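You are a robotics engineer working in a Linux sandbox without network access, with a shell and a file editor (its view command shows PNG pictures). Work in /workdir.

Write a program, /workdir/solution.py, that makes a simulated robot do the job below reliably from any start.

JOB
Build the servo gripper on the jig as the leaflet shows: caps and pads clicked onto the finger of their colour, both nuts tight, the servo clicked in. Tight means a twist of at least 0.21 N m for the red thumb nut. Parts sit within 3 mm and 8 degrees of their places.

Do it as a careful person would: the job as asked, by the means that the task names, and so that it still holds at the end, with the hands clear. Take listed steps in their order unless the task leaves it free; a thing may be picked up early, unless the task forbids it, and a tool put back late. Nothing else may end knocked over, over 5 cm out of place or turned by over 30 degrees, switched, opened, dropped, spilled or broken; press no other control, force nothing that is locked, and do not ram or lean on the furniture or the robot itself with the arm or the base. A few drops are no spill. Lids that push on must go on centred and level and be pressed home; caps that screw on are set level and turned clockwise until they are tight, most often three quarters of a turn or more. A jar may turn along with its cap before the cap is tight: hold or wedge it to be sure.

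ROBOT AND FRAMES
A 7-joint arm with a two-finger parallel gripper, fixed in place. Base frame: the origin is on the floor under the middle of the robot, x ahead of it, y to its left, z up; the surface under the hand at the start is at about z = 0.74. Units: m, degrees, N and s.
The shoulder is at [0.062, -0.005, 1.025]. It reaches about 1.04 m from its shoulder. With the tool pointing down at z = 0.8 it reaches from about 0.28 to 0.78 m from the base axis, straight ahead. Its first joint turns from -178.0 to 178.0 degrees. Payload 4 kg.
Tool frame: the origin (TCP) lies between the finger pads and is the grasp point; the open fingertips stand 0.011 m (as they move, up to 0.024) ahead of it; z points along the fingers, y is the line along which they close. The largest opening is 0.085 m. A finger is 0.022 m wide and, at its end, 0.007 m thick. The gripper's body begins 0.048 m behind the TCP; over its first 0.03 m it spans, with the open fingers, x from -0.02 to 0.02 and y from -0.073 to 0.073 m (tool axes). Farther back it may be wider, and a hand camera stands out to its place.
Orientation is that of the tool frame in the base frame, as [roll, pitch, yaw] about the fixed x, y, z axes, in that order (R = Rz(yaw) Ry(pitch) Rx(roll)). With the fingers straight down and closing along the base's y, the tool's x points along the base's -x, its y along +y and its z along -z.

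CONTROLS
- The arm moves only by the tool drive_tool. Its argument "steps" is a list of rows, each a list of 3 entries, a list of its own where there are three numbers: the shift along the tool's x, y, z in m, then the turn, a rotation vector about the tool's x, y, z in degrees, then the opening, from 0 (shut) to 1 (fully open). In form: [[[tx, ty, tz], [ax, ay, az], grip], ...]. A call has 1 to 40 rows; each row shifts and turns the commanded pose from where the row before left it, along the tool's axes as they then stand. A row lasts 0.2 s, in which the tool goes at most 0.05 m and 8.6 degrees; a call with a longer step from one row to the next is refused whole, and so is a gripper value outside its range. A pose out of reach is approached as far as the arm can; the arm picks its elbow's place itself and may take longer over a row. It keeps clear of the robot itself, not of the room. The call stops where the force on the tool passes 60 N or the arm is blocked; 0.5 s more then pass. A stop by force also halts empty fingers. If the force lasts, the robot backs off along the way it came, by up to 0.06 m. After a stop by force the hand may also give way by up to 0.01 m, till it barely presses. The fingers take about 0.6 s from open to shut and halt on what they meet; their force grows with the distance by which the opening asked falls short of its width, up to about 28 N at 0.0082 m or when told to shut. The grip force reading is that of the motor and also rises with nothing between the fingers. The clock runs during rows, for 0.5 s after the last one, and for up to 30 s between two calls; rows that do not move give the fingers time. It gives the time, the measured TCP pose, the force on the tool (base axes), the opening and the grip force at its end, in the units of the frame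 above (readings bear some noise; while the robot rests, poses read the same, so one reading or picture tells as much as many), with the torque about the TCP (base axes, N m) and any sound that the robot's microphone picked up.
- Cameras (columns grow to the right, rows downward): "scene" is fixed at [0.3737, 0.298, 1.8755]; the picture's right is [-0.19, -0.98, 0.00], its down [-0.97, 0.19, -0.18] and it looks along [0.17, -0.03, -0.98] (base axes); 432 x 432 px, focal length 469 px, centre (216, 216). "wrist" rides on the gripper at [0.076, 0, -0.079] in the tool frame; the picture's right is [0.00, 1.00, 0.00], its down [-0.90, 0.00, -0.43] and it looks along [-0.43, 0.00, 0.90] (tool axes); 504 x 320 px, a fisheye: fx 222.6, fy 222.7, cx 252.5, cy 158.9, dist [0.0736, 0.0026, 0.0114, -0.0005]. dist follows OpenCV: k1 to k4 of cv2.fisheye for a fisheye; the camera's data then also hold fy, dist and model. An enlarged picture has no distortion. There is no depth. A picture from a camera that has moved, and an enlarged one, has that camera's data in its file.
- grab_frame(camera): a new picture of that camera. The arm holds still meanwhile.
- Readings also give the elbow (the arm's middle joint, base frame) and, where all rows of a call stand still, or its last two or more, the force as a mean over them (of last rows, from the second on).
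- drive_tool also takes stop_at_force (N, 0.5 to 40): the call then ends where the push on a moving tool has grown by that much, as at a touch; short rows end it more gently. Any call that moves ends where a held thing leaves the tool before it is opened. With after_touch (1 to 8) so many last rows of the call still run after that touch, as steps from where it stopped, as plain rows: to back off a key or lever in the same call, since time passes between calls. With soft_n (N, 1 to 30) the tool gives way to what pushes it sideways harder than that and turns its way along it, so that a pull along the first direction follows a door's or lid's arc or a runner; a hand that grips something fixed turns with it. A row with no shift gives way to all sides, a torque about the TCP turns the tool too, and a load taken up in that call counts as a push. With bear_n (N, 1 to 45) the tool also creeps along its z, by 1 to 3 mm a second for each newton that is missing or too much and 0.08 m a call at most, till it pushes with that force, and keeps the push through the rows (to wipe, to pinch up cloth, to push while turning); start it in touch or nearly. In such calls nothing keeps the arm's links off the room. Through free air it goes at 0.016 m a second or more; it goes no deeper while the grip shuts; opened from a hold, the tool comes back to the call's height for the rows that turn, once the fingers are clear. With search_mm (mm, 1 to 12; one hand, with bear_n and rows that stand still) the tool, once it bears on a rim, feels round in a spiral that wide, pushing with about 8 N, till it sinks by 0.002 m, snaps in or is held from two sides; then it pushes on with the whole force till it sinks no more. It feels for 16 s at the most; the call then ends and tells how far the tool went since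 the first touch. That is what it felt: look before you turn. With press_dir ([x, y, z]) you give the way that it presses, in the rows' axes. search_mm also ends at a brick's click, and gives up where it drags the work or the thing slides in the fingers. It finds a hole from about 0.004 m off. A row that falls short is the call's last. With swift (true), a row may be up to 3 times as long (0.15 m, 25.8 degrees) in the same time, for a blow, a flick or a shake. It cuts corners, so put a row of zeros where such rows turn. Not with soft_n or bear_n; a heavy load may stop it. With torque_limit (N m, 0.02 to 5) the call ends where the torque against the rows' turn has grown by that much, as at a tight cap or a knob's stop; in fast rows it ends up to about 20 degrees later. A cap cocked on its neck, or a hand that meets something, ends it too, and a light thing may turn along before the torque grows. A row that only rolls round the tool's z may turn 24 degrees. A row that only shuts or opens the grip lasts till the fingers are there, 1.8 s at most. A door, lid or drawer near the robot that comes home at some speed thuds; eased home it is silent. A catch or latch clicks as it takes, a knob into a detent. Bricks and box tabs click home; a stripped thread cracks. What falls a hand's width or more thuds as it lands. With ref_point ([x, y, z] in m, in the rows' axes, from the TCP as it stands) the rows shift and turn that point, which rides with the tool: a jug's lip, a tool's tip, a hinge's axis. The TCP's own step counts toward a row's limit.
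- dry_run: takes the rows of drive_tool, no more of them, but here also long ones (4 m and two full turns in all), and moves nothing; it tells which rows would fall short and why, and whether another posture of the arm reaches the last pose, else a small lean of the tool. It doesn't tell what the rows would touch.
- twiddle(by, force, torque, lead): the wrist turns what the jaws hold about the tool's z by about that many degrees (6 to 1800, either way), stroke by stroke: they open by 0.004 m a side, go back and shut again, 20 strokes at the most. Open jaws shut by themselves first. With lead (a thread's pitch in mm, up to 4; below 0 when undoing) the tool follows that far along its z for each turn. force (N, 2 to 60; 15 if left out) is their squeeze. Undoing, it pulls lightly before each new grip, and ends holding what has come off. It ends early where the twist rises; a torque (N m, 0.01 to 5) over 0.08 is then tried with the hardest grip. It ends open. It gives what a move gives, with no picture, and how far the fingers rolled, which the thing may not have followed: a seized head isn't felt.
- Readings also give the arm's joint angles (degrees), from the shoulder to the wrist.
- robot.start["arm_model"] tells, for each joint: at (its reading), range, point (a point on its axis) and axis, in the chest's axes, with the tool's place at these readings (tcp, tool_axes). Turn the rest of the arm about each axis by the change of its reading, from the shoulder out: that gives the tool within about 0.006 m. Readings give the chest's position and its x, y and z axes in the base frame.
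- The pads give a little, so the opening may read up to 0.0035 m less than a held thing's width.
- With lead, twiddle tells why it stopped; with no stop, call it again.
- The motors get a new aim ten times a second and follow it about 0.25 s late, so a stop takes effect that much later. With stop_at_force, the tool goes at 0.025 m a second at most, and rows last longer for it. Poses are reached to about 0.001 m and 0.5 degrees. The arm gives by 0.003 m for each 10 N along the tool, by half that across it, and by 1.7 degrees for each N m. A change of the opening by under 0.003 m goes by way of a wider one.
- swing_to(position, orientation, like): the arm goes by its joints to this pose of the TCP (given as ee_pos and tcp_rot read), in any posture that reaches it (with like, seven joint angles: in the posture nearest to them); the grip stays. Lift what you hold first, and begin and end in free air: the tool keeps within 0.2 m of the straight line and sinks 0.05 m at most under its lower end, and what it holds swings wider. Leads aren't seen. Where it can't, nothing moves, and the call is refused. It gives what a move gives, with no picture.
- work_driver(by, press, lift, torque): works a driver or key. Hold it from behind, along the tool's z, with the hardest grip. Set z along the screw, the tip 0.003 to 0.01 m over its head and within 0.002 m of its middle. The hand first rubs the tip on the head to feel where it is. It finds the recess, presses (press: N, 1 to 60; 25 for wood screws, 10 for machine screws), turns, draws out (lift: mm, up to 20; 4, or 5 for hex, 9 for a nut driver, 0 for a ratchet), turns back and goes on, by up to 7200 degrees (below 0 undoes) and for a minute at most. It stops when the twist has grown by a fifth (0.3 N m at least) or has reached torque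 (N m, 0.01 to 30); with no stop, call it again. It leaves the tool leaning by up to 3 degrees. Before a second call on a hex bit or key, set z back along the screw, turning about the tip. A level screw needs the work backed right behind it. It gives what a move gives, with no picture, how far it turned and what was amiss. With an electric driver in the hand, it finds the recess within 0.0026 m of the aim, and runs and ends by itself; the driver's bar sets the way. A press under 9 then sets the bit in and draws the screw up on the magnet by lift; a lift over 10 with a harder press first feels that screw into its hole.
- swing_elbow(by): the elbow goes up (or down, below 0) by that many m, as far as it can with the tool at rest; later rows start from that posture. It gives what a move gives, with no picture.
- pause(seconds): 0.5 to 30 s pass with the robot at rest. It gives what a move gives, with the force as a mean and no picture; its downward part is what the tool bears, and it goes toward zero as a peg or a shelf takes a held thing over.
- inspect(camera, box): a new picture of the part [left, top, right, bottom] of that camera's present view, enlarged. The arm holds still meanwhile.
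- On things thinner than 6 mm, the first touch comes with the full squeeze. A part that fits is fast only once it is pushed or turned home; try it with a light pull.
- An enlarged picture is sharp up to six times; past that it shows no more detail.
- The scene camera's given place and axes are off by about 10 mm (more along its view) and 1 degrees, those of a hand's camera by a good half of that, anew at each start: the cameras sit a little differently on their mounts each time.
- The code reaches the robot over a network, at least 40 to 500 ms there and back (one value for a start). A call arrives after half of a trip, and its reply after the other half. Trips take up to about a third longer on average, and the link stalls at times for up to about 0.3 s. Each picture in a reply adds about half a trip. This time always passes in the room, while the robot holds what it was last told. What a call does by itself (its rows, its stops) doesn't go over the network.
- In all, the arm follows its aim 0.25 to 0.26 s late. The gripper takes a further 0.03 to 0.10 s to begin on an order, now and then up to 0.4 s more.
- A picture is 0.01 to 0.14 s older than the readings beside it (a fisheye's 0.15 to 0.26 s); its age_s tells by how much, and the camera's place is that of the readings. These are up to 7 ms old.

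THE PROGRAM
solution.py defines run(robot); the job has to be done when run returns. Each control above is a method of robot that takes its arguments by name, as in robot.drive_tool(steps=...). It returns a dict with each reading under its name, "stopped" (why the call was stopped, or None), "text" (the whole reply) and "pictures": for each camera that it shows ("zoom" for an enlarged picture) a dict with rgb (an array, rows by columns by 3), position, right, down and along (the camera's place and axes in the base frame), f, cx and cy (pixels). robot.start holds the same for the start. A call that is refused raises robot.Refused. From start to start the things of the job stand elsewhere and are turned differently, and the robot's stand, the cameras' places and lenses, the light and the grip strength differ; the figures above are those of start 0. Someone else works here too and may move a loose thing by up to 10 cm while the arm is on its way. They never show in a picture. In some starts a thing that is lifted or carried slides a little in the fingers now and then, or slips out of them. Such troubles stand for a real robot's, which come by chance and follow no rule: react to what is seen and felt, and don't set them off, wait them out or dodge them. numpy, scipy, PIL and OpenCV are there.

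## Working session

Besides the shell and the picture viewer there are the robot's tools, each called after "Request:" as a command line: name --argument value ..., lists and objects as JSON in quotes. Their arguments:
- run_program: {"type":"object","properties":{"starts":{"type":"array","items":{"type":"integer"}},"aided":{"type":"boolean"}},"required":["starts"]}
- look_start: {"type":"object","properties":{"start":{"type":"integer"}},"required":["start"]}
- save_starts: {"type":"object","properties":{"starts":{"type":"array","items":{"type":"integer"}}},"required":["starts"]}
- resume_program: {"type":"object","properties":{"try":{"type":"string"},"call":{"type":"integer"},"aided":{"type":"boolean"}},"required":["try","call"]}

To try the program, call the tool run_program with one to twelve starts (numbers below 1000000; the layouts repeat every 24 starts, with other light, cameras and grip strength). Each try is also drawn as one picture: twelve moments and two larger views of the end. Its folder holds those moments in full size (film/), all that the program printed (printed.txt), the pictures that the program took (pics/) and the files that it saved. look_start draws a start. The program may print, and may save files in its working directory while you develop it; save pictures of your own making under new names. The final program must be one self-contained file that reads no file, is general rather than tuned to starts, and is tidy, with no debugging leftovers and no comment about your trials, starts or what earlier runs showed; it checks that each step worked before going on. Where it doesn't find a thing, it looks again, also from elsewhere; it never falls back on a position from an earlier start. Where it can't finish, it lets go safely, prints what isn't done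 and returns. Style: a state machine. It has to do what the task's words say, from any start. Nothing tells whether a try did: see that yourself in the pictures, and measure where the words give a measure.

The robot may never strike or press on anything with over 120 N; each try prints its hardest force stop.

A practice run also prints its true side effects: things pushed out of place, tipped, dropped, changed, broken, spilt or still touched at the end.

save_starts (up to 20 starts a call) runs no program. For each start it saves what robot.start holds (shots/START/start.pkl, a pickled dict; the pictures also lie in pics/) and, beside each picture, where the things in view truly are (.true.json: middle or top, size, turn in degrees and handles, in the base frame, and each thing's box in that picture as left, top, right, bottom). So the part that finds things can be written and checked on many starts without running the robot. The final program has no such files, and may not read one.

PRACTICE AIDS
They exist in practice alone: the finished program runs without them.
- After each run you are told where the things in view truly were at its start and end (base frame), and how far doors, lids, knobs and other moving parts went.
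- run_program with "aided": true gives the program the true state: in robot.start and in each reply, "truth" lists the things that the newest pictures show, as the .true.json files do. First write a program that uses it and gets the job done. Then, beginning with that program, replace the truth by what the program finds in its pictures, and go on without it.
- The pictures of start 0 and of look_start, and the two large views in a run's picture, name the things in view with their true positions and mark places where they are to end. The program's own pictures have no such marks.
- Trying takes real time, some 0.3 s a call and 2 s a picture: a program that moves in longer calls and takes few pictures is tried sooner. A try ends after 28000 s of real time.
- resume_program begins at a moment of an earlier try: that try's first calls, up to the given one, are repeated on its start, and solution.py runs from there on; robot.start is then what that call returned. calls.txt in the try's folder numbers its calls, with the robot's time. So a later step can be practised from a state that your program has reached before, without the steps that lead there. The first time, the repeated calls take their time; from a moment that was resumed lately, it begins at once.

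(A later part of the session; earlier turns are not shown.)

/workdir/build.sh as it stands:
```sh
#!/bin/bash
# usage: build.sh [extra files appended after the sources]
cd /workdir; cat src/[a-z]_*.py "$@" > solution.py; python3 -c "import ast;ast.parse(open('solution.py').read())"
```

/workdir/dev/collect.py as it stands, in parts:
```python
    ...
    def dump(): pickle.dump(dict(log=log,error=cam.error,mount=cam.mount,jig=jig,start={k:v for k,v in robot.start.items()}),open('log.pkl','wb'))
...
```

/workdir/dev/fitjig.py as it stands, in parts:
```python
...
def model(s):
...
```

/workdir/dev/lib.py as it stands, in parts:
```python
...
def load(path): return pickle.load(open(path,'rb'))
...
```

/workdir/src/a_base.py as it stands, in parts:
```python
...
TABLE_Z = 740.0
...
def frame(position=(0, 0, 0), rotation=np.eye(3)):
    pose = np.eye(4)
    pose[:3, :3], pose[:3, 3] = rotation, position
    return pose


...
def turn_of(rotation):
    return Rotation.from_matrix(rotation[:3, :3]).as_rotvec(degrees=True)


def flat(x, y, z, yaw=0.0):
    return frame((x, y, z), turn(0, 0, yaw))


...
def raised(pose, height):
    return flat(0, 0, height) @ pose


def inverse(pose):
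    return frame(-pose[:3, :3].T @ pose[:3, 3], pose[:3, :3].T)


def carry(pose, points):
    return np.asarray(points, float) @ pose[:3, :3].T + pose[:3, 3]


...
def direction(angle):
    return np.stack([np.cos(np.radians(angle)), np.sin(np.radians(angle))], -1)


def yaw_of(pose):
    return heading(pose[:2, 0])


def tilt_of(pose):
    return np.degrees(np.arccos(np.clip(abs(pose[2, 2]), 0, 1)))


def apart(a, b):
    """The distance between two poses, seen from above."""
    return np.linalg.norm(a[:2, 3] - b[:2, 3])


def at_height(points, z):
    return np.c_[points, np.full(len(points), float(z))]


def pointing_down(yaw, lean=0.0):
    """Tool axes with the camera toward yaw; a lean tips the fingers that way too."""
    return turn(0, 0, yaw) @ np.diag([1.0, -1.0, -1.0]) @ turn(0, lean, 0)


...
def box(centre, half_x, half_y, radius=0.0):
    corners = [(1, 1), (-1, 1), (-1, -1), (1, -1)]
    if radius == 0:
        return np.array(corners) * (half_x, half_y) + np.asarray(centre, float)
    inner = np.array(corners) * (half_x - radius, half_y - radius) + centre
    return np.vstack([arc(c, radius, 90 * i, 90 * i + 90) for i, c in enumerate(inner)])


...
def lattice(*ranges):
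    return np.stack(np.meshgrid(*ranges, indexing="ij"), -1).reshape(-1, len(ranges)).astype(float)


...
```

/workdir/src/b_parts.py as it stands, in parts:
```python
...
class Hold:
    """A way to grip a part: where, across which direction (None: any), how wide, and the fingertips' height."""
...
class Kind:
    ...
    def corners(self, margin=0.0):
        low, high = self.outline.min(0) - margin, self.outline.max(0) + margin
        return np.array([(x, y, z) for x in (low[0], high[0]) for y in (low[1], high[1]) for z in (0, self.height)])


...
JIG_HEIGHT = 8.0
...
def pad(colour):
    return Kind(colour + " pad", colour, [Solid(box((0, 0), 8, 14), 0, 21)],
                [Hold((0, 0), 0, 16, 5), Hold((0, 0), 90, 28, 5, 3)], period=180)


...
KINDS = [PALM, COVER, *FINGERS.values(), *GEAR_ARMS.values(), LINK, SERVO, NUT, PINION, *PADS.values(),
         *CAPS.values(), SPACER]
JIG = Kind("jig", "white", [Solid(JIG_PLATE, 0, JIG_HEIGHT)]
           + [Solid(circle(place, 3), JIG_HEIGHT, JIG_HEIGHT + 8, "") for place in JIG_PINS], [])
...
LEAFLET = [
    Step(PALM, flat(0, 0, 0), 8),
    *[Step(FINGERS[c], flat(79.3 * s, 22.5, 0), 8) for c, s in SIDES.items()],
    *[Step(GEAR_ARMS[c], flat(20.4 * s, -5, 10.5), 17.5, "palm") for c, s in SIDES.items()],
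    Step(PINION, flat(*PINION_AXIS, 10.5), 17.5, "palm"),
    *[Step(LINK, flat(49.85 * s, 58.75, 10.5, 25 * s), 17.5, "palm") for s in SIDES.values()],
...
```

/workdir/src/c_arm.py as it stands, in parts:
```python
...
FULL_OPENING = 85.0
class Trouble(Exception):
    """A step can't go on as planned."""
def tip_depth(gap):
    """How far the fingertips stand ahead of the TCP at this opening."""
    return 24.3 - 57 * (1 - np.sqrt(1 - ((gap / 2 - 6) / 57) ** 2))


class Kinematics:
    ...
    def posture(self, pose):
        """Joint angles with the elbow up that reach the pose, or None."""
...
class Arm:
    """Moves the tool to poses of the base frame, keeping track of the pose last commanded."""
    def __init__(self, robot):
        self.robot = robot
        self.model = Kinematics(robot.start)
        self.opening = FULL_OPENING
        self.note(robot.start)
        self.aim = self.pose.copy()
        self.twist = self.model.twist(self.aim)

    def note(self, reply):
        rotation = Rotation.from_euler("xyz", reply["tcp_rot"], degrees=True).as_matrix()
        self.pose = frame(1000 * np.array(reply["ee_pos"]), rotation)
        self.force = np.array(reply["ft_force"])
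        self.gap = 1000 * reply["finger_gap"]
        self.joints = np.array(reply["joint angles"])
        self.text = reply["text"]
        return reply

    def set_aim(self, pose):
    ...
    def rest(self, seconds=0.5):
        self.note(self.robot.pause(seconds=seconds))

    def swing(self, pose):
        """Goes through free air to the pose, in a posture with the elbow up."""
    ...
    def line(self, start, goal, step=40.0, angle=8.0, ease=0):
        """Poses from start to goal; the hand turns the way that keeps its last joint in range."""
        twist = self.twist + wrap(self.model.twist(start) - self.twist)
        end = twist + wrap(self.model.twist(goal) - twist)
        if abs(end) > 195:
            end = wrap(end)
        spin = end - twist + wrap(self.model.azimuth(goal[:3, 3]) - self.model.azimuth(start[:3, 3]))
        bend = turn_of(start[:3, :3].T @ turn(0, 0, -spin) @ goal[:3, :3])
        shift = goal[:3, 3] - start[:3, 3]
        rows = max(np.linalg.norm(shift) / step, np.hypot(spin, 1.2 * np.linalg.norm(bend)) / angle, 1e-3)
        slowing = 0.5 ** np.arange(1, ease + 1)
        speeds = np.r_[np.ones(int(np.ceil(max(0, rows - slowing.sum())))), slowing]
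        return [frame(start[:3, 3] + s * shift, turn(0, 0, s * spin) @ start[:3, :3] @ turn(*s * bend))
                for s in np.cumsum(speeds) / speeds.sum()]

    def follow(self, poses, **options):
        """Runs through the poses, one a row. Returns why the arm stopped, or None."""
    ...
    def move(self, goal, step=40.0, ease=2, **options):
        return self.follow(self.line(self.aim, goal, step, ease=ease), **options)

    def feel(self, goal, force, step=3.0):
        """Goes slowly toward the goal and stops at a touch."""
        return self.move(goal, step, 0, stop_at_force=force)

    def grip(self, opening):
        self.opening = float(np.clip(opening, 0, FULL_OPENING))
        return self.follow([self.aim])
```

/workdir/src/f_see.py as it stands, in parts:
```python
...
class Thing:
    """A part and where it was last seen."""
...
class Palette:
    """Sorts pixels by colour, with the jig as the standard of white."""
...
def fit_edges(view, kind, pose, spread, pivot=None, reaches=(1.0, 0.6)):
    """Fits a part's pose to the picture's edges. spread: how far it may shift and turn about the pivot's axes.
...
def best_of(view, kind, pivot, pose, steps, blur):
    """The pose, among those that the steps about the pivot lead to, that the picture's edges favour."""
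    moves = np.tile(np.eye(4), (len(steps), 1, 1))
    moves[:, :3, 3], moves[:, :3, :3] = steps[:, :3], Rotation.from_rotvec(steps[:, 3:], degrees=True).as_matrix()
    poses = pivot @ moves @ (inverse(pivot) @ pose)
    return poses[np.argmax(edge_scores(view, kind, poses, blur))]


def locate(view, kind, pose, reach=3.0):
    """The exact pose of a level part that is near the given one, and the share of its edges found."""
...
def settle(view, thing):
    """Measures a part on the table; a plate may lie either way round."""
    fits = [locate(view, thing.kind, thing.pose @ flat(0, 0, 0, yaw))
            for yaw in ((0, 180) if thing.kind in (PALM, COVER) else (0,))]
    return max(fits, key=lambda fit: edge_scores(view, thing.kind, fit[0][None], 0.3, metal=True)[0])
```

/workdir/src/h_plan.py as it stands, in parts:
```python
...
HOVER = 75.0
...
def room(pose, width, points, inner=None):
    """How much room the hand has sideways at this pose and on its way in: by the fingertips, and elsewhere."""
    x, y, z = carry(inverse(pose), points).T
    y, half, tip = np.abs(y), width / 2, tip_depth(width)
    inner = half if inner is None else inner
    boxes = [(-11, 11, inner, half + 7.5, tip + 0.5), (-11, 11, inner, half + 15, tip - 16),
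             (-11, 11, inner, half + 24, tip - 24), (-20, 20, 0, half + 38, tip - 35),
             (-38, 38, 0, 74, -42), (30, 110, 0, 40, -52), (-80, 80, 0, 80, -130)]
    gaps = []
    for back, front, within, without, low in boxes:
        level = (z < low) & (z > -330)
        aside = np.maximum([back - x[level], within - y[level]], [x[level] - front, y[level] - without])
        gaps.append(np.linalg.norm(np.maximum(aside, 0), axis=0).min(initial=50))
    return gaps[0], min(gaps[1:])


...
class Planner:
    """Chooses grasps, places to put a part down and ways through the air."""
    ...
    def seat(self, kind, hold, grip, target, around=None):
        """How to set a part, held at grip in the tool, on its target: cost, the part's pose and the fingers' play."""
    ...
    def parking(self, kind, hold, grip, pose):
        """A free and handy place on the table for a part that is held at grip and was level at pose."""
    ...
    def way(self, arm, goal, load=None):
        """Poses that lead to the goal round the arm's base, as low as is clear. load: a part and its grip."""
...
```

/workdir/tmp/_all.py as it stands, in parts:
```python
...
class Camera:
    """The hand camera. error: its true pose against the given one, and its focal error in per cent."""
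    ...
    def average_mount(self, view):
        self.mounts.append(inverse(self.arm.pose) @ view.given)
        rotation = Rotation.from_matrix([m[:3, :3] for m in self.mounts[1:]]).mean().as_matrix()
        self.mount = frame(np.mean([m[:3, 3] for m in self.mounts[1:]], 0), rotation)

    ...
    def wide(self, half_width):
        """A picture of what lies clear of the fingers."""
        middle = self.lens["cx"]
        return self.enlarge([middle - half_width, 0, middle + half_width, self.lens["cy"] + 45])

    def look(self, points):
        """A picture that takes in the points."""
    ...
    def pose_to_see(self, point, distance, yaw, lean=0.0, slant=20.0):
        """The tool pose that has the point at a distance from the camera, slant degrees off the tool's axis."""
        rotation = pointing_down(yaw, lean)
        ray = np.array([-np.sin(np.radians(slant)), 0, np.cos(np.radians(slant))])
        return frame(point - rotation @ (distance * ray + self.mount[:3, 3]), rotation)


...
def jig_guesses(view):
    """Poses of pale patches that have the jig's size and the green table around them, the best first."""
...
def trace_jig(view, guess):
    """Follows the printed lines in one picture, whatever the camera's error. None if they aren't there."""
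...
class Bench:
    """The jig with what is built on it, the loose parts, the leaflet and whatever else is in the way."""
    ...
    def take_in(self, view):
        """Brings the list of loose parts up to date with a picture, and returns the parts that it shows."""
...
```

```bash
cd /workdir && python3 - <<'E'
s=open('src/h_plan.py').read()
s=s.replace('''        level = (z < low) & (z > -330)
        aside = np.maximum([back - x[level], within - y[level]], [x[level] - front, y[level] - without])
        gaps.append(np.linalg.norm(np.maximum(aside, 0), axis=0).min(initial=50))
''','''        level = (z < low) & (z > -330) & (y > within - 1)
        aside = np.maximum([np.maximum(back - x[level], x[level] - front), y[level] - without], 0)
        gaps.append(np.linalg.norm(aside, axis=0).min(initial=50))
''')
open('src/h_plan.py','w').write(s)
s=open('src/b_parts.py').read()
s=s.replace("[Hold((0, 0), 0, 16, 5), Hold((0, 0), 90, 28, 5, 3)]","[Hold((0, 0), 0, 16, 5), Hold((0, 0), 0, 16, 11.5, 4), Hold((0, 0), 90, 28, 5, 5)]")
open('src/b_parts.py','w').write(s)
s=open('src/c_arm.py').read()
s=s.replace("        if abs(end) > 195:\n","        if abs(end) > 195 and abs(end - twist) > 20:\n")
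s=s.replace('''        self.text = reply["text"]
''','''        self.text = reply["text"]
        self.heard += reply["text"]
''').replace("        self.opening = FULL_OPENING\n        self.note","        self.opening, self.heard = FULL_OPENING, \"\"\n        self.note")
open('src/c_arm.py','w').write(s)
s=open('src/f_see.py').read()
s+='''

def held_pose(view, kind, grip):
    """Where a part sits in the fingers, against the tool, and the share of its edges found."""
    pivot = view.tool @ flat(0, 0, tip_depth(view.gap) - 5)
    spin = 8 if 0 < kind.period < 90 else 1
    pose = view.tool @ grip
    steps = lattice(np.arange(-2, 2.1, 0.5), (-0.5, 0, 0.5), 0, 0, (-1, 0, 1), np.linspace(-spin, spin, 9))
    pose, share = fit_edges(view, kind, best_of(view, kind, pivot, pose, steps, 0.35), (2, 0.5, 0.4, 0.5, 1, spin), pivot)
    return inverse(view.tool) @ pose, share
'''
open('src/f_see.py','w').write(s)
E
cat > src/i_build.py <<'E'


# ---------------------------------------------------------------- the state machine

SURVEY_HEIGHT = TABLE_Z + 290
SURVEY_SPOTS = [(0, 150), (-300, 180), (-280, -60), (0, -120), (270, -60), (280, 180)]
CALIBRATION_VIEWS = [(0, 24, 290, 12, 125), (100, 0, 260, 20, 125), (0, 0, 280, 25, 125), (-100, 0, 260, 20, 125),
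                     (-55, 0, 160, 25, 75)]
ABOVE_PINS = 12.0


class Builder:
    """Each state is a method that returns the next state, or None at the end."""

    def __init__(self, robot):
        self.arm = Arm(robot)
        self.model = self.arm.model
        self.camera = Camera(robot, self.arm)
        self.todo = list(LEAFLET)
        self.frames = {}
        self.tried = []

    def run(self):
        state = self.find_jig
        while state:
            state = state()

    # ------------------------------------------------------------ getting to know the place

    def find_jig(self):
        start = self.model.azimuth(self.arm.pose[:3, 3])
        for offset in (0, 45, -45, 90, -90):
            azimuth = start + offset
            pose = frame((*self.model.shoulder[:2] + 400 * direction(azimuth), SURVEY_HEIGHT + 10),
                         pointing_down(azimuth, 15))
            if offset or not self.arm.swing(pose):
                self.arm.move(pose)
            for guess in jig_guesses(self.camera.wide(190)):
                if self.model.radius(guess[:3, 3]) < 750:
                    view = self.camera.look(carry(guess, at_height(box((0, 0), 110, 140), 0)))
                    for yaw in (0, 180):
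                        trace = trace_jig(view, guess @ flat(0, 0, 0, yaw) @ flat(*-JIG.middle))
                        if trace:
                            self.frames["jig"] = flat(*trace[0][:2, 3], TABLE_Z + JIG_HEIGHT, yaw_of(trace[0]))
                            return self.calibrate
        raise Trouble("the jig isn't found")

    def calibrate(self):
        jig, views, traces = self.frames["jig"], [], []
        middle = carry(jig, JIG.middle)
        for twist, lean, distance, slant, half in CALIBRATION_VIEWS:
            pose = self.camera.pose_to_see(middle, distance, self.model.azimuth(middle) + twist, lean, slant)
            if self.model.posture(pose) is None or self.arm.move(pose, ease=3):
                continue
            self.arm.rest()
            view = self.camera.look(carry(jig, at_height(box(JIG.middle[:2], min(half, 95), half), 0)))
            self.camera.average_mount(view)
            trace = trace_jig(view, jig)
            if trace:
                views.append(view)
                traces.append(trace[1])
                if len(views) >= 3:
                    self.camera.error, jig, miss = calibrate(views, traces, jig)
        if len(views) < 3 or miss > 0.3:
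            raise Trouble("the camera can't be calibrated on the jig")
        self.frames["jig"], self.palette = jig, Palette(views[0], jig)
        return self.survey

    def vantage(self, spot):
        """A pose, high above everything, from which the camera has a spot of the table in view."""
        azimuth = self.model.azimuth(spot)
        pose = self.camera.pose_to_see(spot, 390, azimuth, np.clip((self.model.radius(spot) - 400) / 12, 0, 28), 10)
        radius = np.clip(self.model.radius(pose[:3, 3]), 300, 640)
        return frame((*self.model.shoulder[:2] + radius * direction(azimuth), SURVEY_HEIGHT), pose[:3, :3])

    def survey(self):
        jig, views = self.frames["jig"], []
        self.arm.move(raised(self.arm.aim, 120))
        for spot in SURVEY_SPOTS:
            self.arm.move(self.vantage(carry(jig, (*spot, -JIG_HEIGHT))))
            self.arm.rest()
            views.append(self.camera.wide(160))
        self.bench = Bench(jig, self.palette, views)
        self.planner = Planner(self.model, self.bench)
        return self.choose

    # ------------------------------------------------------------ taking a part

    @property
    def target(self):
        return self.frames[self.step.on] @ self.step.place

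    def travel(self, goal, load=None):
        first, *level = self.planner.way(self.arm, goal, load)
        up = self.arm.line(self.arm.aim, first, 30, ease=1) if first[2, 3] > self.arm.aim[2, 3] + 1 else []
        stopped = self.arm.follow(up + level + self.arm.line(level[-1], goal, 30, ease=3))
        if stopped:
            raise Trouble(stopped)

    def choose(self):
        if not self.todo:
            return self.finish
        self.step = self.todo[0]
        things = [thing for thing in self.bench.loose if thing.kind is self.step.kind]
        plans = [(self.planner.grasp(thing, self.target, self.tried), thing) for thing in things]
        plans = [(grasp, thing) for grasp, thing in plans if grasp]
        if not plans:
            raise Trouble(f"no {self.step.kind.name} is found")
        self.grasp, self.thing = min(plans, key=lambda plan: plan[0].cost - 100 * min(plan[1].score, 0.8)
                                     + apart(plan[1].pose, self.target) / 100)
        return self.approach

    def approach(self):
        """Looks at the part again from close above it."""
        kind = self.step.kind
        self.arm.opening = FULL_OPENING
        self.travel(self.grasp.hover)
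        self.arm.rest()
        view = self.camera.look(carry(self.thing.pose, kind.corners(30)))
        self.bench.take_in(view)
        things = [thing for thing in self.bench.loose
                  if thing.kind is kind and np.linalg.norm(thing.centre - self.thing.centre) < 20]
        if not things:
            self.bench.take_in(self.camera.wide(170))
            return self.choose
        self.thing = things[0]
        self.thing.pose, share = settle(view, self.thing)
        if share < 0.4:
            self.bench.loose.remove(self.thing)
            return self.choose
        self.grasp = self.planner.grasp(self.thing, self.target, self.tried)
        if self.grasp is None:
            return self.choose
        return self.pick if apart(self.grasp.hover, self.arm.aim) < 25 else self.approach

    def pick(self):
        arm, grasp, thing = self.arm, self.grasp, self.thing
        arm.opening = grasp.opening
        self.travel(grasp.hover)
        if arm.feel(grasp.pose @ flat(0, 0, -5), 5, 5) or arm.feel(grasp.pose, 5, 2.5):
            self.tried.append(grasp.pose)
            arm.move(grasp.hover)
            return self.choose
        arm.grip(0)
        if not grasp.hold.width - 5 < arm.gap < grasp.opening:
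            arm.grip(grasp.opening)
            arm.move(grasp.hover)
            return self.choose
        self.bench.loose.remove(thing)
        self.grip = inverse(grasp.pose) @ thing.pose
        arm.move(raised(arm.aim, 25), 12, 0)
        return self.carry_over if grasp.builds else self.park

    def park(self):
        """Puts the part down where it is easy to grip."""
        arm, kind = self.arm, self.step.kind
        place = self.planner.parking(kind, self.grasp.hold, self.grip, self.thing.pose)
        tool = place @ inverse(self.grip)
        self.travel(raised(tool, 25), (kind, self.grip))
        arm.feel(raised(tool, 4), 4, 5) or arm.feel(raised(tool, -1), 3, 1.5)
        arm.grip(arm.gap + 12)
        arm.move(arm.aim @ flat(0, 0, -HOVER), 25)
        self.bench.loose.append(Thing(kind, place))
        return self.choose

    # ------------------------------------------------------------ fitting it

    def carry_over(self):
        cost, self.place, self.play = self.planner.seat(self.step.kind, self.grasp.hold, self.grip, self.target)
        self.travel(raised(self.place @ inverse(self.grip), self.step.lead + ABOVE_PINS), (self.step.kind, self.grip))
        return self.align

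    def align(self):
        kind = self.step.kind
        self.arm.rest()
        view = self.camera.look(carry(self.arm.pose @ self.grip, kind.corners(8)))
        self.grip, share = held_pose(view, kind, self.grip)
        return self.insert

    def insert(self):
        arm, step = self.arm, self.step
        self.seat = self.place @ inverse(self.grip)
        arm.move(raised(self.seat, step.lead + 2), 2, 1)
        arm.feel(raised(self.seat, step.lead - 3), 8, 1.2) or arm.feel(raised(self.seat, -2), 8, 2)
        if step.fit == "click":
            arm.feel(raised(self.seat, -14), 25, 1.5)
        elif step.fit == "screw":
            return self.screw
        return self.release

    def screw(self):
        self.arm.call("twiddle", by=1800, force=15, torque=0.3, lead=1.0)
        self.arm.call("twiddle", by=1800, force=15, torque=0.3, lead=1.0)
        self.arm.opening = self.arm.gap
        return self.release

    def release(self):
        arm = self.arm
        arm.move(raised(arm.aim, max(0, arm.pose[2, 3] - arm.aim[2, 3])), 3, 0)
        arm.grip(self.grasp.hold.width + 2 * max(self.play, 2))
        arm.move(raised(arm.aim, 60), 15)
        return self.check

    def check(self):
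        kind = self.step.kind
        self.arm.grip(FULL_OPENING)
        view = self.camera.look(carry(self.place, kind.corners(12)))
        pose, share = locate(view, kind, self.place)
        self.frames[kind.name] = pose if share > 0.5 and apart(pose, self.place) < 1.2 else self.place
        self.bench.built.append(Thing(kind, self.place))
        self.todo.pop(0)
        self.tried = []
        return self.choose

    def finish(self):
        self.travel(self.vantage(self.frames["jig"][:3, 3]))
        print("The gripper is built.")


def run(robot):
    Builder(robot).run()
E
cat > dev/trace.py <<'E'


# ======== development only: logging and resuming ========
import pickle,time,os,re,sys,traceback
OPT=dict(stop=None,resume=None)
exec(open('/workdir/dev/opt.py').read())
def _fmt(p): return ' '.join(f'{x:.2f}' for x in p)
def _six(a,b):
    d=inverse(a)@b;return _fmt(np.r_[d[:3,3],turn_of(d)])
def run(robot):
    t0=time.time();log=[];ctx=dict(state='',n=0,pics=0)
    class R:
        start=robot.start;Refused=robot.Refused
        def __getattr__(s,n):
            f=getattr(robot,n)
            def call(**k):
                ctx['n']+=1
                try: o=f(**k)
                except robot.Refused as e: print('   REFUSED',n,e);raise
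                if n=='inspect':
                    ctx['pics']+=1
                    log.append(dict(pic=o['pictures']['zoom'],pose=B.arm.pose,gap=B.arm.gap,tag=ctx['state'],step=20-len(B.todo),grip=getattr(B,'grip',None),place=getattr(B,'place',None),n=ctx['n']))
                else:
                    ctx['clock']=o.get('clock')
                    extra=[l for l in o['text'].split('\n') if not re.match(r'(clock|ee_pos|tcp_rot|ft_force|torque|finger_gap|grasp_force|joint angles|elbow|chest)',l) and l.strip()]
                    if extra or ctx['state'] in ('insert','screw','press','click','release'):
                        rel=_six(B.seat,frame(1000*np.array(o['ee_pos']),Rotation.from_euler('xyz',o['tcp_rot'],degrees=True).as_matrix())) if hasattr(B,'seat') and ctx['state'] in ('insert','screw','press','click','release') else ''
                        print(f"   #{ctx['n']} {n} F{o['ft_force']} T{o['torque']} gap {o['finger_gap']*1e3:.1f} [{rel}]",' / '.join(extra)[:OPT.get('chars',260)])
                return o
            return call
    B=Builder(R());G=globals()
    def spy(name,show):
        f=G[name]
        def g(*a,**k):
            o=f(*a,**k);print('   ',name,f'pic{len(log)-1}',show(o,*a));return o
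        G[name]=g
    spy('held_pose',lambda o,v,k,g:f'share {o[1]:.2f} mid-shift(tool) {_fmt(carry(o[0],k.middle)-carry(g,k.middle))} turn {_fmt(turn_of(o[0]@inverse(g)))} gap {v.gap:.1f}')
    spy('settle',lambda o,v,t:f'share {o[1]:.2f} score {t.score:.2f} at {_fmt(carry(inverse(B.frames["jig"]),carry(o[0],t.kind.middle))[:2])} moved {apart(o[0],t.pose):.1f}')
    _loc=G['locate']
    def loc(v,k,p,*a,**kw):
        o=_loc(v,k,p,*a,**kw)
        if ctx['state']!='approach': print(f'    locate pic{len(log)-1} share {o[1]:.2f} off {_six(p,o[0])}')
        return o
    G['locate']=loc
    def snap():
        d={k:v for k,v in B.__dict__.items() if k in ('frames',)}
        return dict(frames=B.frames,error=B.camera.error,mount=B.camera.mount,done=20-len(B.todo),palette=B.palette.__dict__,
            bench={k:v for k,v in B.bench.__dict__.items() if k in ('places','board','edge','clutter','jig')},
            loose=[(t.kind.name,t.pose,t.score) for t in B.bench.loose],built=[(t.kind.name,t.pose,t.score) for t in B.bench.built],aim=B.arm.aim,twist=B.arm.twist,opening=B.arm.opening,lens=B.camera.lens,model=B.model.__dict__)
    first=None
    if OPT['resume']:
        S=pickle.load(open(OPT['resume'],'rb'));K={k.name:k for k in KINDS}
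        B.frames=S['frames'];B.camera.error=S['error'];B.camera.mount=S['mount'];B.camera.lens=S['lens'];B.todo=list(LEAFLET)[S['done']:]
        B.palette=Palette.__new__(Palette);B.palette.__dict__.update(S['palette']);B.model.__dict__.update(S['model'])
        b=B.bench=Bench.__new__(Bench);b.__dict__.update(S['bench']);b.palette=B.palette;b.plate=Thing(JIG,raised(b.jig,-JIG_HEIGHT))
        b.loose=[Thing(K[n],p,s) for n,p,s in S['loose']];b.built=[Thing(K[n],p,s) for n,p,s in S['built']]
        B.planner=Planner(B.model,b);B.arm.aim=S['aim'];B.arm.twist=S['twist'];B.arm.opening=S['opening'];B.find_jig=B.choose
    def wrapstate(name):
        f=getattr(B,name)
        def g():
            ctx['state']=name;done=20-len(B.todo)
            if name=='choose' and ctx.get('saved')!=done:
                ctx['saved']=done;pickle.dump(snap(),open(f'snap{done}.pkl','wb'))
                print(f"== step {done} {B.todo[0].kind.name if B.todo else 'end'} call {ctx['n']} clock {ctx.get('clock')} real {time.time()-t0:.0f} q {B.arm.joints.round()}")
                if OPT['stop'] is not None and done>=OPT['stop']: return None
            if name=='pick': gr=B.grasp;print(f"  pick builds={gr.builds} cost {gr.cost:.1f} lean {tilt_of(gr.pose):.0f} twist {B.model.twist(gr.pose):.0f} open {gr.opening:.0f} hold {np.round(gr.hold.point)}")
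            elif name not in QUIET: print('  '+name,'call',ctx['n'])
            return f()
        setattr(B,name,g)
    QUIET=('choose','approach','carry_over','align','insert','release','check')
    for name in STATES:
        if hasattr(B,name) and not (name=='find_jig' and OPT['resume']): wrapstate(name)
    if OPT['resume']: B.find_jig=B.choose
    try: B.run()
    except Exception: traceback.print_exc(file=sys.stdout)
    finally:
        pickle.dump(dict(log=log,error=B.camera.error,mount=B.camera.mount,jig=B.frames.get('jig'),palette=B.palette.__dict__ if hasattr(B,'palette') else None),open('log.pkl','wb'))
        print(f"END done {20-len(B.todo)} calls {ctx['n']} pics {ctx['pics']} real {time.time()-t0:.0f}")
E
cat > dev/opt.py <<'E'
STATES='find_jig calibrate survey search choose approach pick park carry_over align insert click press screw release check finish lost recover give_up'.split()
OPT.update(stop=8)
E
./build.sh dev/trace.py
```

```text
(no output)
```

Request:
run_program --starts '[0]'

```text
start 0: the program ran to its end; ended at 412 s after 228 calls; force stops 0; side effects: none; picture: runs/009_start0/film.png
truly, at the start (base frame, m): black palm plate middle [0.524, 0.331, 0.759], turned -77.0 degrees; orange finger middle [0.503, -0.003, 0.754], turned -93.0 degrees; orange gear arm middle [0.719, 0.017, 0.745], turned 7.0 degrees; white link middle [0.65, -0.093, 0.745], turned -99.0 degrees; green finger middle [0.612, 0.562, 0.754], turned -94.0 degrees; green gear arm middle [0.73, 0.421, 0.745], turned -143.0 degrees; white link middle [0.79, 0.548, 0.745], turned 115.0 degrees; brass pinion middle [0.535, -0.206, 0.749], turned -95.0 degrees; blue cover plate middle [0.565, 0.437, 0.747], turned -85.0 degrees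; metal spacer middle [0.732, -0.114, 0.746], turned -107.0 degrees; metal spacer middle [0.61, -0.032, 0.746], turned -174.0 degrees; orange retaining cap middle [0.628, 0.017, 0.747], turned 168.0 degrees; orange retaining cap middle [0.451, -0.105, 0.747], turned 32.0 degrees; orange fingertip pad middle [0.464, 0.25, 0.75], turned -45.0 degrees; green retaining cap middle [0.427, -0.149, 0.747], turned 113.0 degrees; green retaining cap middle [0.829, -0.116, 0.747], turned 62.0 degrees
truly, at the end (base frame, m): black palm plate middle [0.585, 0.17, 0.767], turned -90.0 degrees; orange finger middle [0.669, 0.108, 0.762], turned -90.0 degrees; orange gear arm middle [0.587, 0.127, 0.764], turned -90.0 degrees; white link middle [0.644, 0.219, 0.764], turned -115.0 degrees; green finger middle [0.669, 0.232, 0.762], turned -90.0 degrees; green gear arm middle [0.587, 0.213, 0.764], turned -90.0 degrees; white link middle [0.644, 0.12, 0.764], turned -65.0 degrees; brass pinion middle [0.549, 0.162, 0.768], turned -54.0 degrees; blue cover plate middle [0.565, 0.437, 0.747], turned -85.0 degrees; metal spacer middle [0.61, -0.032, 0.746], turned -174.0 degrees; orange retaining cap middle [0.628, 0.017, 0.747], turned 168.0 degrees; orange retaining cap middle [0.451, -0.105, 0.747], turned 32.0 degrees; orange fingertip pad middle [0.464, 0.25, 0.75], turned -45.0 degrees; green retaining cap middle [0.427, -0.149, 0.747], turned 113.0 degrees; green retaining cap middle [0.829, -0.116, 0.747], turned 62.0 degrees; green fingertip pad middle [0.722, -0.201, 0.75], turned -100.0 degrees
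are 0.73 score 0.83 at -163.93 34.08 moved 1.1
  pick builds=True cost 2.0 lean 0 twist -46 open 28 hold [0 0]
   #213 drive_tool F[0.1, -0.4, -0.6] T[-0.01, 0.01, 0.01] gap 28.3 [] mean force: [0.21, -0.01, -0.21] / joints allow a turn about the tool's z of: [300.0, -70.0]
   #214 drive_tool F[0.2, 0.7, -0.1] T[0.01, 0.0, -0.02] gap 28.3 [] joints allow a turn about the tool's z of: [300.0, -70.0]
   #215 drive_tool F[0.7, -0.4, 0.3] T[0.02, 0.01, -0.01] gap 28.3 [] joints allow a turn about the tool's z of: [300.0, -70.0]
   #216 drive_tool F[-0.5, 0.0, 1.1] T[0.02, -0.01, 0.0] gap 17.9 [] mean force: [-0.2, -0.15, 0.33] / joints allow a turn about the tool's z of: [300.0, -70.0]
   #217 drive_tool F[-0.9, -0.5, 0.1] T[-0.01, 0.01, 0.0] gap 17.9 [] joints allow a turn about the tool's z of: [300.0, -70.0]
   #218 drive_tool F[0.5, 0.3, 0.7] T[0.0, -0.01, -0.01] gap 17.9 [] joints allow a turn about the tool's z of: [270.0, -110.0]
   #219 pause F[-0.6, 0.5, 0.1] T[0.0, -0.01, -0.02] gap 17.9 [] mean force: [-0.03, -0.09, -0.3]
    held_pose pic38 share 0.77 mid-shift(tool) 0.11 -0.23 0.52 turn 0.17 0.14 -0.28 gap 17.9
   #221 drive_tool F[-0.1, -1.1, -0.1] T[-0.01, 0.01, 0.0] gap 17.9 [0.19 1.52 -19.70 -0.03 0.04 0.12] joints allow a turn about the tool's z of: [270.0, -110.0]
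   #222 drive_tool F[1.1, -0.8, 0.6] T[-0.03, -0.01, 0.01] gap 17.9 [0.42 1.05 -14.80 -0.03 0.14 0.12] joints allow a turn about the tool's z of: [270.0, -110.0]
   #223 drive_tool F[-1.8, -0.1, 4.3] T[0.03, 0.01, 0.01] gap 17.9 [1.12 0.76 0.60 0.07 -0.06 0.12] joints allow a turn about the tool's z of: [270.0, -110.0]
   #224 drive_tool F[0.5, -1.1, 0.4] T[0.04, 0.02, 0.02] gap 17.9 [1.12 0.76 0.50 -0.03 -0.06 0.12] joints allow a turn about the tool's z of: [270.0, -110.0]
   #225 drive_tool F[0.3, -0.1, 0.2] T[-0.03, 0.04, 0.0] gap 28.3 [1.08 0.85 0.60 -0.03 0.04 0.12] mean force: [-0.15, -0.07, -0.05] / joints allow a turn about the tool's z of: [270.0, -110.0]
   #226 drive_tool F[0.9, -0.8, -0.4] T[0.0, 0.03, 0.04] gap 28.3 [-0.23 1.15 -59.40 0.07 0.04 0.12] joints allow a turn about the tool's z of: [270.0, -110.0]
   #227 drive_tool F[0.0, -0.4, 0.4] T[-0.01, -0.04, -0.01] gap 84.9 [] mean force: [-0.39, 0.12, -0.03] / joints allow a turn about the tool's z of: [270.0, -110.0]
    locate pic39 share 0.89 off -0.58 0.53 -0.00 -0.00 0.00 -0.20
== step 8 green pad call 228 clock 412.1 real 603 q [ -10.   59.  -50.   68. -136.  -72.   77.]
END done 8 calls 228 pics 40 real 603
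```

```bash
cd /workdir && ls && ls runs/009_start0 && wc -l src/*.py && cat dev/trace.py dev/opt.py build.sh
```

```text
build.sh
dev
mont.py
pics
runs
shots
solution.py
src
start0
tmp
calls.txt
film
film.png
log.pkl
pics
printed.txt
snap0.pkl
snap1.pkl
snap2.pkl
snap3.pkl
snap4.pkl
snap5.pkl
snap6.pkl
snap7.pkl
snap8.pkl
solution.py
  150 src/a_base.py
  176 src/b_parts.py
  177 src/c_arm.py
  149 src/d_cam.py
  111 src/e_jig.py
  272 src/f_see.py
   87 src/g_bench.py
  196 src/h_plan.py
  221 src/i_build.py
 1539 total


# ======== development only: logging and resuming ========
import pickle,time,os,re,sys,traceback
OPT=dict(stop=None,resume=None)
exec(open('/workdir/dev/opt.py').read())
def _fmt(p): return ' '.join(f'{x:.2f}' for x in p)
def _six(a,b):
    d=inverse(a)@b;return _fmt(np.r_[d[:3,3],turn_of(d)])
def run(robot):
    t0=time.time();log=[];ctx=dict(state='',n=0,pics=0)
    class R:
        start=robot.start;Refused=robot.Refused
        def __getattr__(s,n):
            f=getattr(robot,n)
            def call(**k):
                ctx['n']+=1
                try: o=f(**k)
                except robot.Refused as e: print('   REFUSED',n,e);raise
                if n=='inspect':
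                    ctx['pics']+=1
                    log.append(dict(pic=o['pictures']['zoom'],pose=B.arm.pose,gap=B.arm.gap,tag=ctx['state'],step=20-len(B.todo),grip=getattr(B,'grip',None),place=getattr(B,'place',None),n=ctx['n']))
                else:
                    ctx['clock']=o.get('clock')
                    extra=[l for l in o['text'].split('\n') if not re.match(r'(clock|ee_pos|tcp_rot|ft_force|torque|finger_gap|grasp_force|joint angles|elbow|chest)',l) and l.strip()]
                    if extra or ctx['state'] in ('insert','screw','press','click','release'):
                        rel=_six(B.seat,frame(1000*np.array(o['ee_pos']),Rotation.from_euler('xyz',o['tcp_rot'],degrees=True).as_matrix())) if hasattr(B,'seat') and ctx['state'] in ('insert','screw','press','click','release') else ''
                        print(f"   #{ctx['n']} {n} F{o['ft_force']} T{o['torque']} gap {o['finger_gap']*1e3:.1f} [{rel}]",' / '.join(extra)[:OPT.get('chars',260)])
                return o
            return call
    B=Builder(R());G=globals()
    def spy(name,show):
        f=G[name]
        def g(*a,**k):
            o=f(*a,**k);print('   ',name,f'pic{len(log)-1}',show(o,*a));return o
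        G[name]=g
    spy('held_pose',lambda o,v,k,g:f'share {o[1]:.2f} mid-shift(tool) {_fmt(carry(o[0],k.middle)-carry(g,k.middle))} turn {_fmt(turn_of(o[0]@inverse(g)))} gap {v.gap:.1f}')
    spy('settle',lambda o,v,t:f'share {o[1]:.2f} score {t.score:.2f} at {_fmt(carry(inverse(B.frames["jig"]),carry(o[0],t.kind.middle))[:2])} moved {apart(o[0],t.pose):.1f}')
    _loc=G['locate']
    def loc(v,k,p,*a,**kw):
        o=_loc(v,k,p,*a,**kw)
        if ctx['state']!='approach': print(f'    locate pic{len(log)-1} share {o[1]:.2f} off {_six(p,o[0])}')
        return o
    G['locate']=loc
    def snap():
        d={k:v for k,v in B.__dict__.items() if k in ('frames',)}
        return dict(frames=B.frames,error=B.camera.error,mount=B.camera.mount,done=20-len(B.todo),palette=B.palette.__dict__,
            bench={k:v for k,v in B.bench.__dict__.items() if k in ('places','board','edge','clutter','jig')},
            loose=[(t.kind.name,t.pose,t.score) for t in B.bench.loose],built=[(t.kind.name,t.pose,t.score) for t in B.bench.built],aim=B.arm.aim,twist=B.arm.twist,opening=B.arm.opening,lens=B.camera.lens,model=B.model.__dict__)
    first=None
    if OPT['resume']:
        S=pickle.load(open(OPT['resume'],'rb'));K={k.name:k for k in KINDS}
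        B.frames=S['frames'];B.camera.error=S['error'];B.camera.mount=S['mount'];B.camera.lens=S['lens'];B.todo=list(LEAFLET)[S['done']:]
        B.palette=Palette.__new__(Palette);B.palette.__dict__.update(S['palette']);B.model.__dict__.update(S['model'])
        b=B.bench=Bench.__new__(Bench);b.__dict__.update(S['bench']);b.palette=B.palette;b.plate=Thing(JIG,raised(b.jig,-JIG_HEIGHT))
        b.loose=[Thing(K[n],p,s) for n,p,s in S['loose']];b.built=[Thing(K[n],p,s) for n,p,s in S['built']]
        B.planner=Planner(B.model,b);B.arm.aim=S['aim'];B.arm.twist=S['twist'];B.arm.opening=S['opening'];B.find_jig=B.choose
    def wrapstate(name):
        f=getattr(B,name)
        def g():
            ctx['state']=name;done=20-len(B.todo)
            if name=='choose' and ctx.get('saved')!=done:
                ctx['saved']=done;pickle.dump(snap(),open(f'snap{done}.pkl','wb'))
                print(f"== step {done} {B.todo[0].kind.name if B.todo else 'end'} call {ctx['n']} clock {ctx.get('clock')} real {time.time()-t0:.0f} q {B.arm.joints.round()}")
                if OPT['stop'] is not None and done>=OPT['stop']: return None
            if name=='pick': gr=B.grasp;print(f"  pick builds={gr.builds} cost {gr.cost:.1f} lean {tilt_of(gr.pose):.0f} twist {B.model.twist(gr.pose):.0f} open {gr.opening:.0f} hold {np.round(gr.hold.point)}")
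            elif name not in QUIET: print('  '+name,'call',ctx['n'])
            return f()
        setattr(B,name,g)
    QUIET=('choose','approach','carry_over','align','insert','release','check')
    for name in STATES:
        if hasattr(B,name) and not (name=='find_jig' and OPT['resume']): wrapstate(name)
    if OPT['resume']: B.find_jig=B.choose
    try: B.run()
    except Exception: traceback.print_exc(file=sys.stdout)
    finally:
        pickle.dump(dict(log=log,error=B.camera.error,mount=B.camera.mount,jig=B.frames.get('jig'),palette=B.palette.__dict__ if hasattr(B,'palette') else None),open('log.pkl','wb'))
        print(f"END done {20-len(B.todo)} calls {ctx['n']} pics {ctx['pics']} real {time.time()-t0:.0f}")
STATES='find_jig calibrate survey search choose approach pick park carry_over align insert click press screw release check finish lost recover give_up'.split()
OPT.update(stop=8)
#!/bin/bash
# usage: build.sh [extra files appended after the sources]
cd /workdir; cat src/[a-z]_*.py "$@" > solution.py; python3 -c "import ast;ast.parse(open('solution.py').read())"
```

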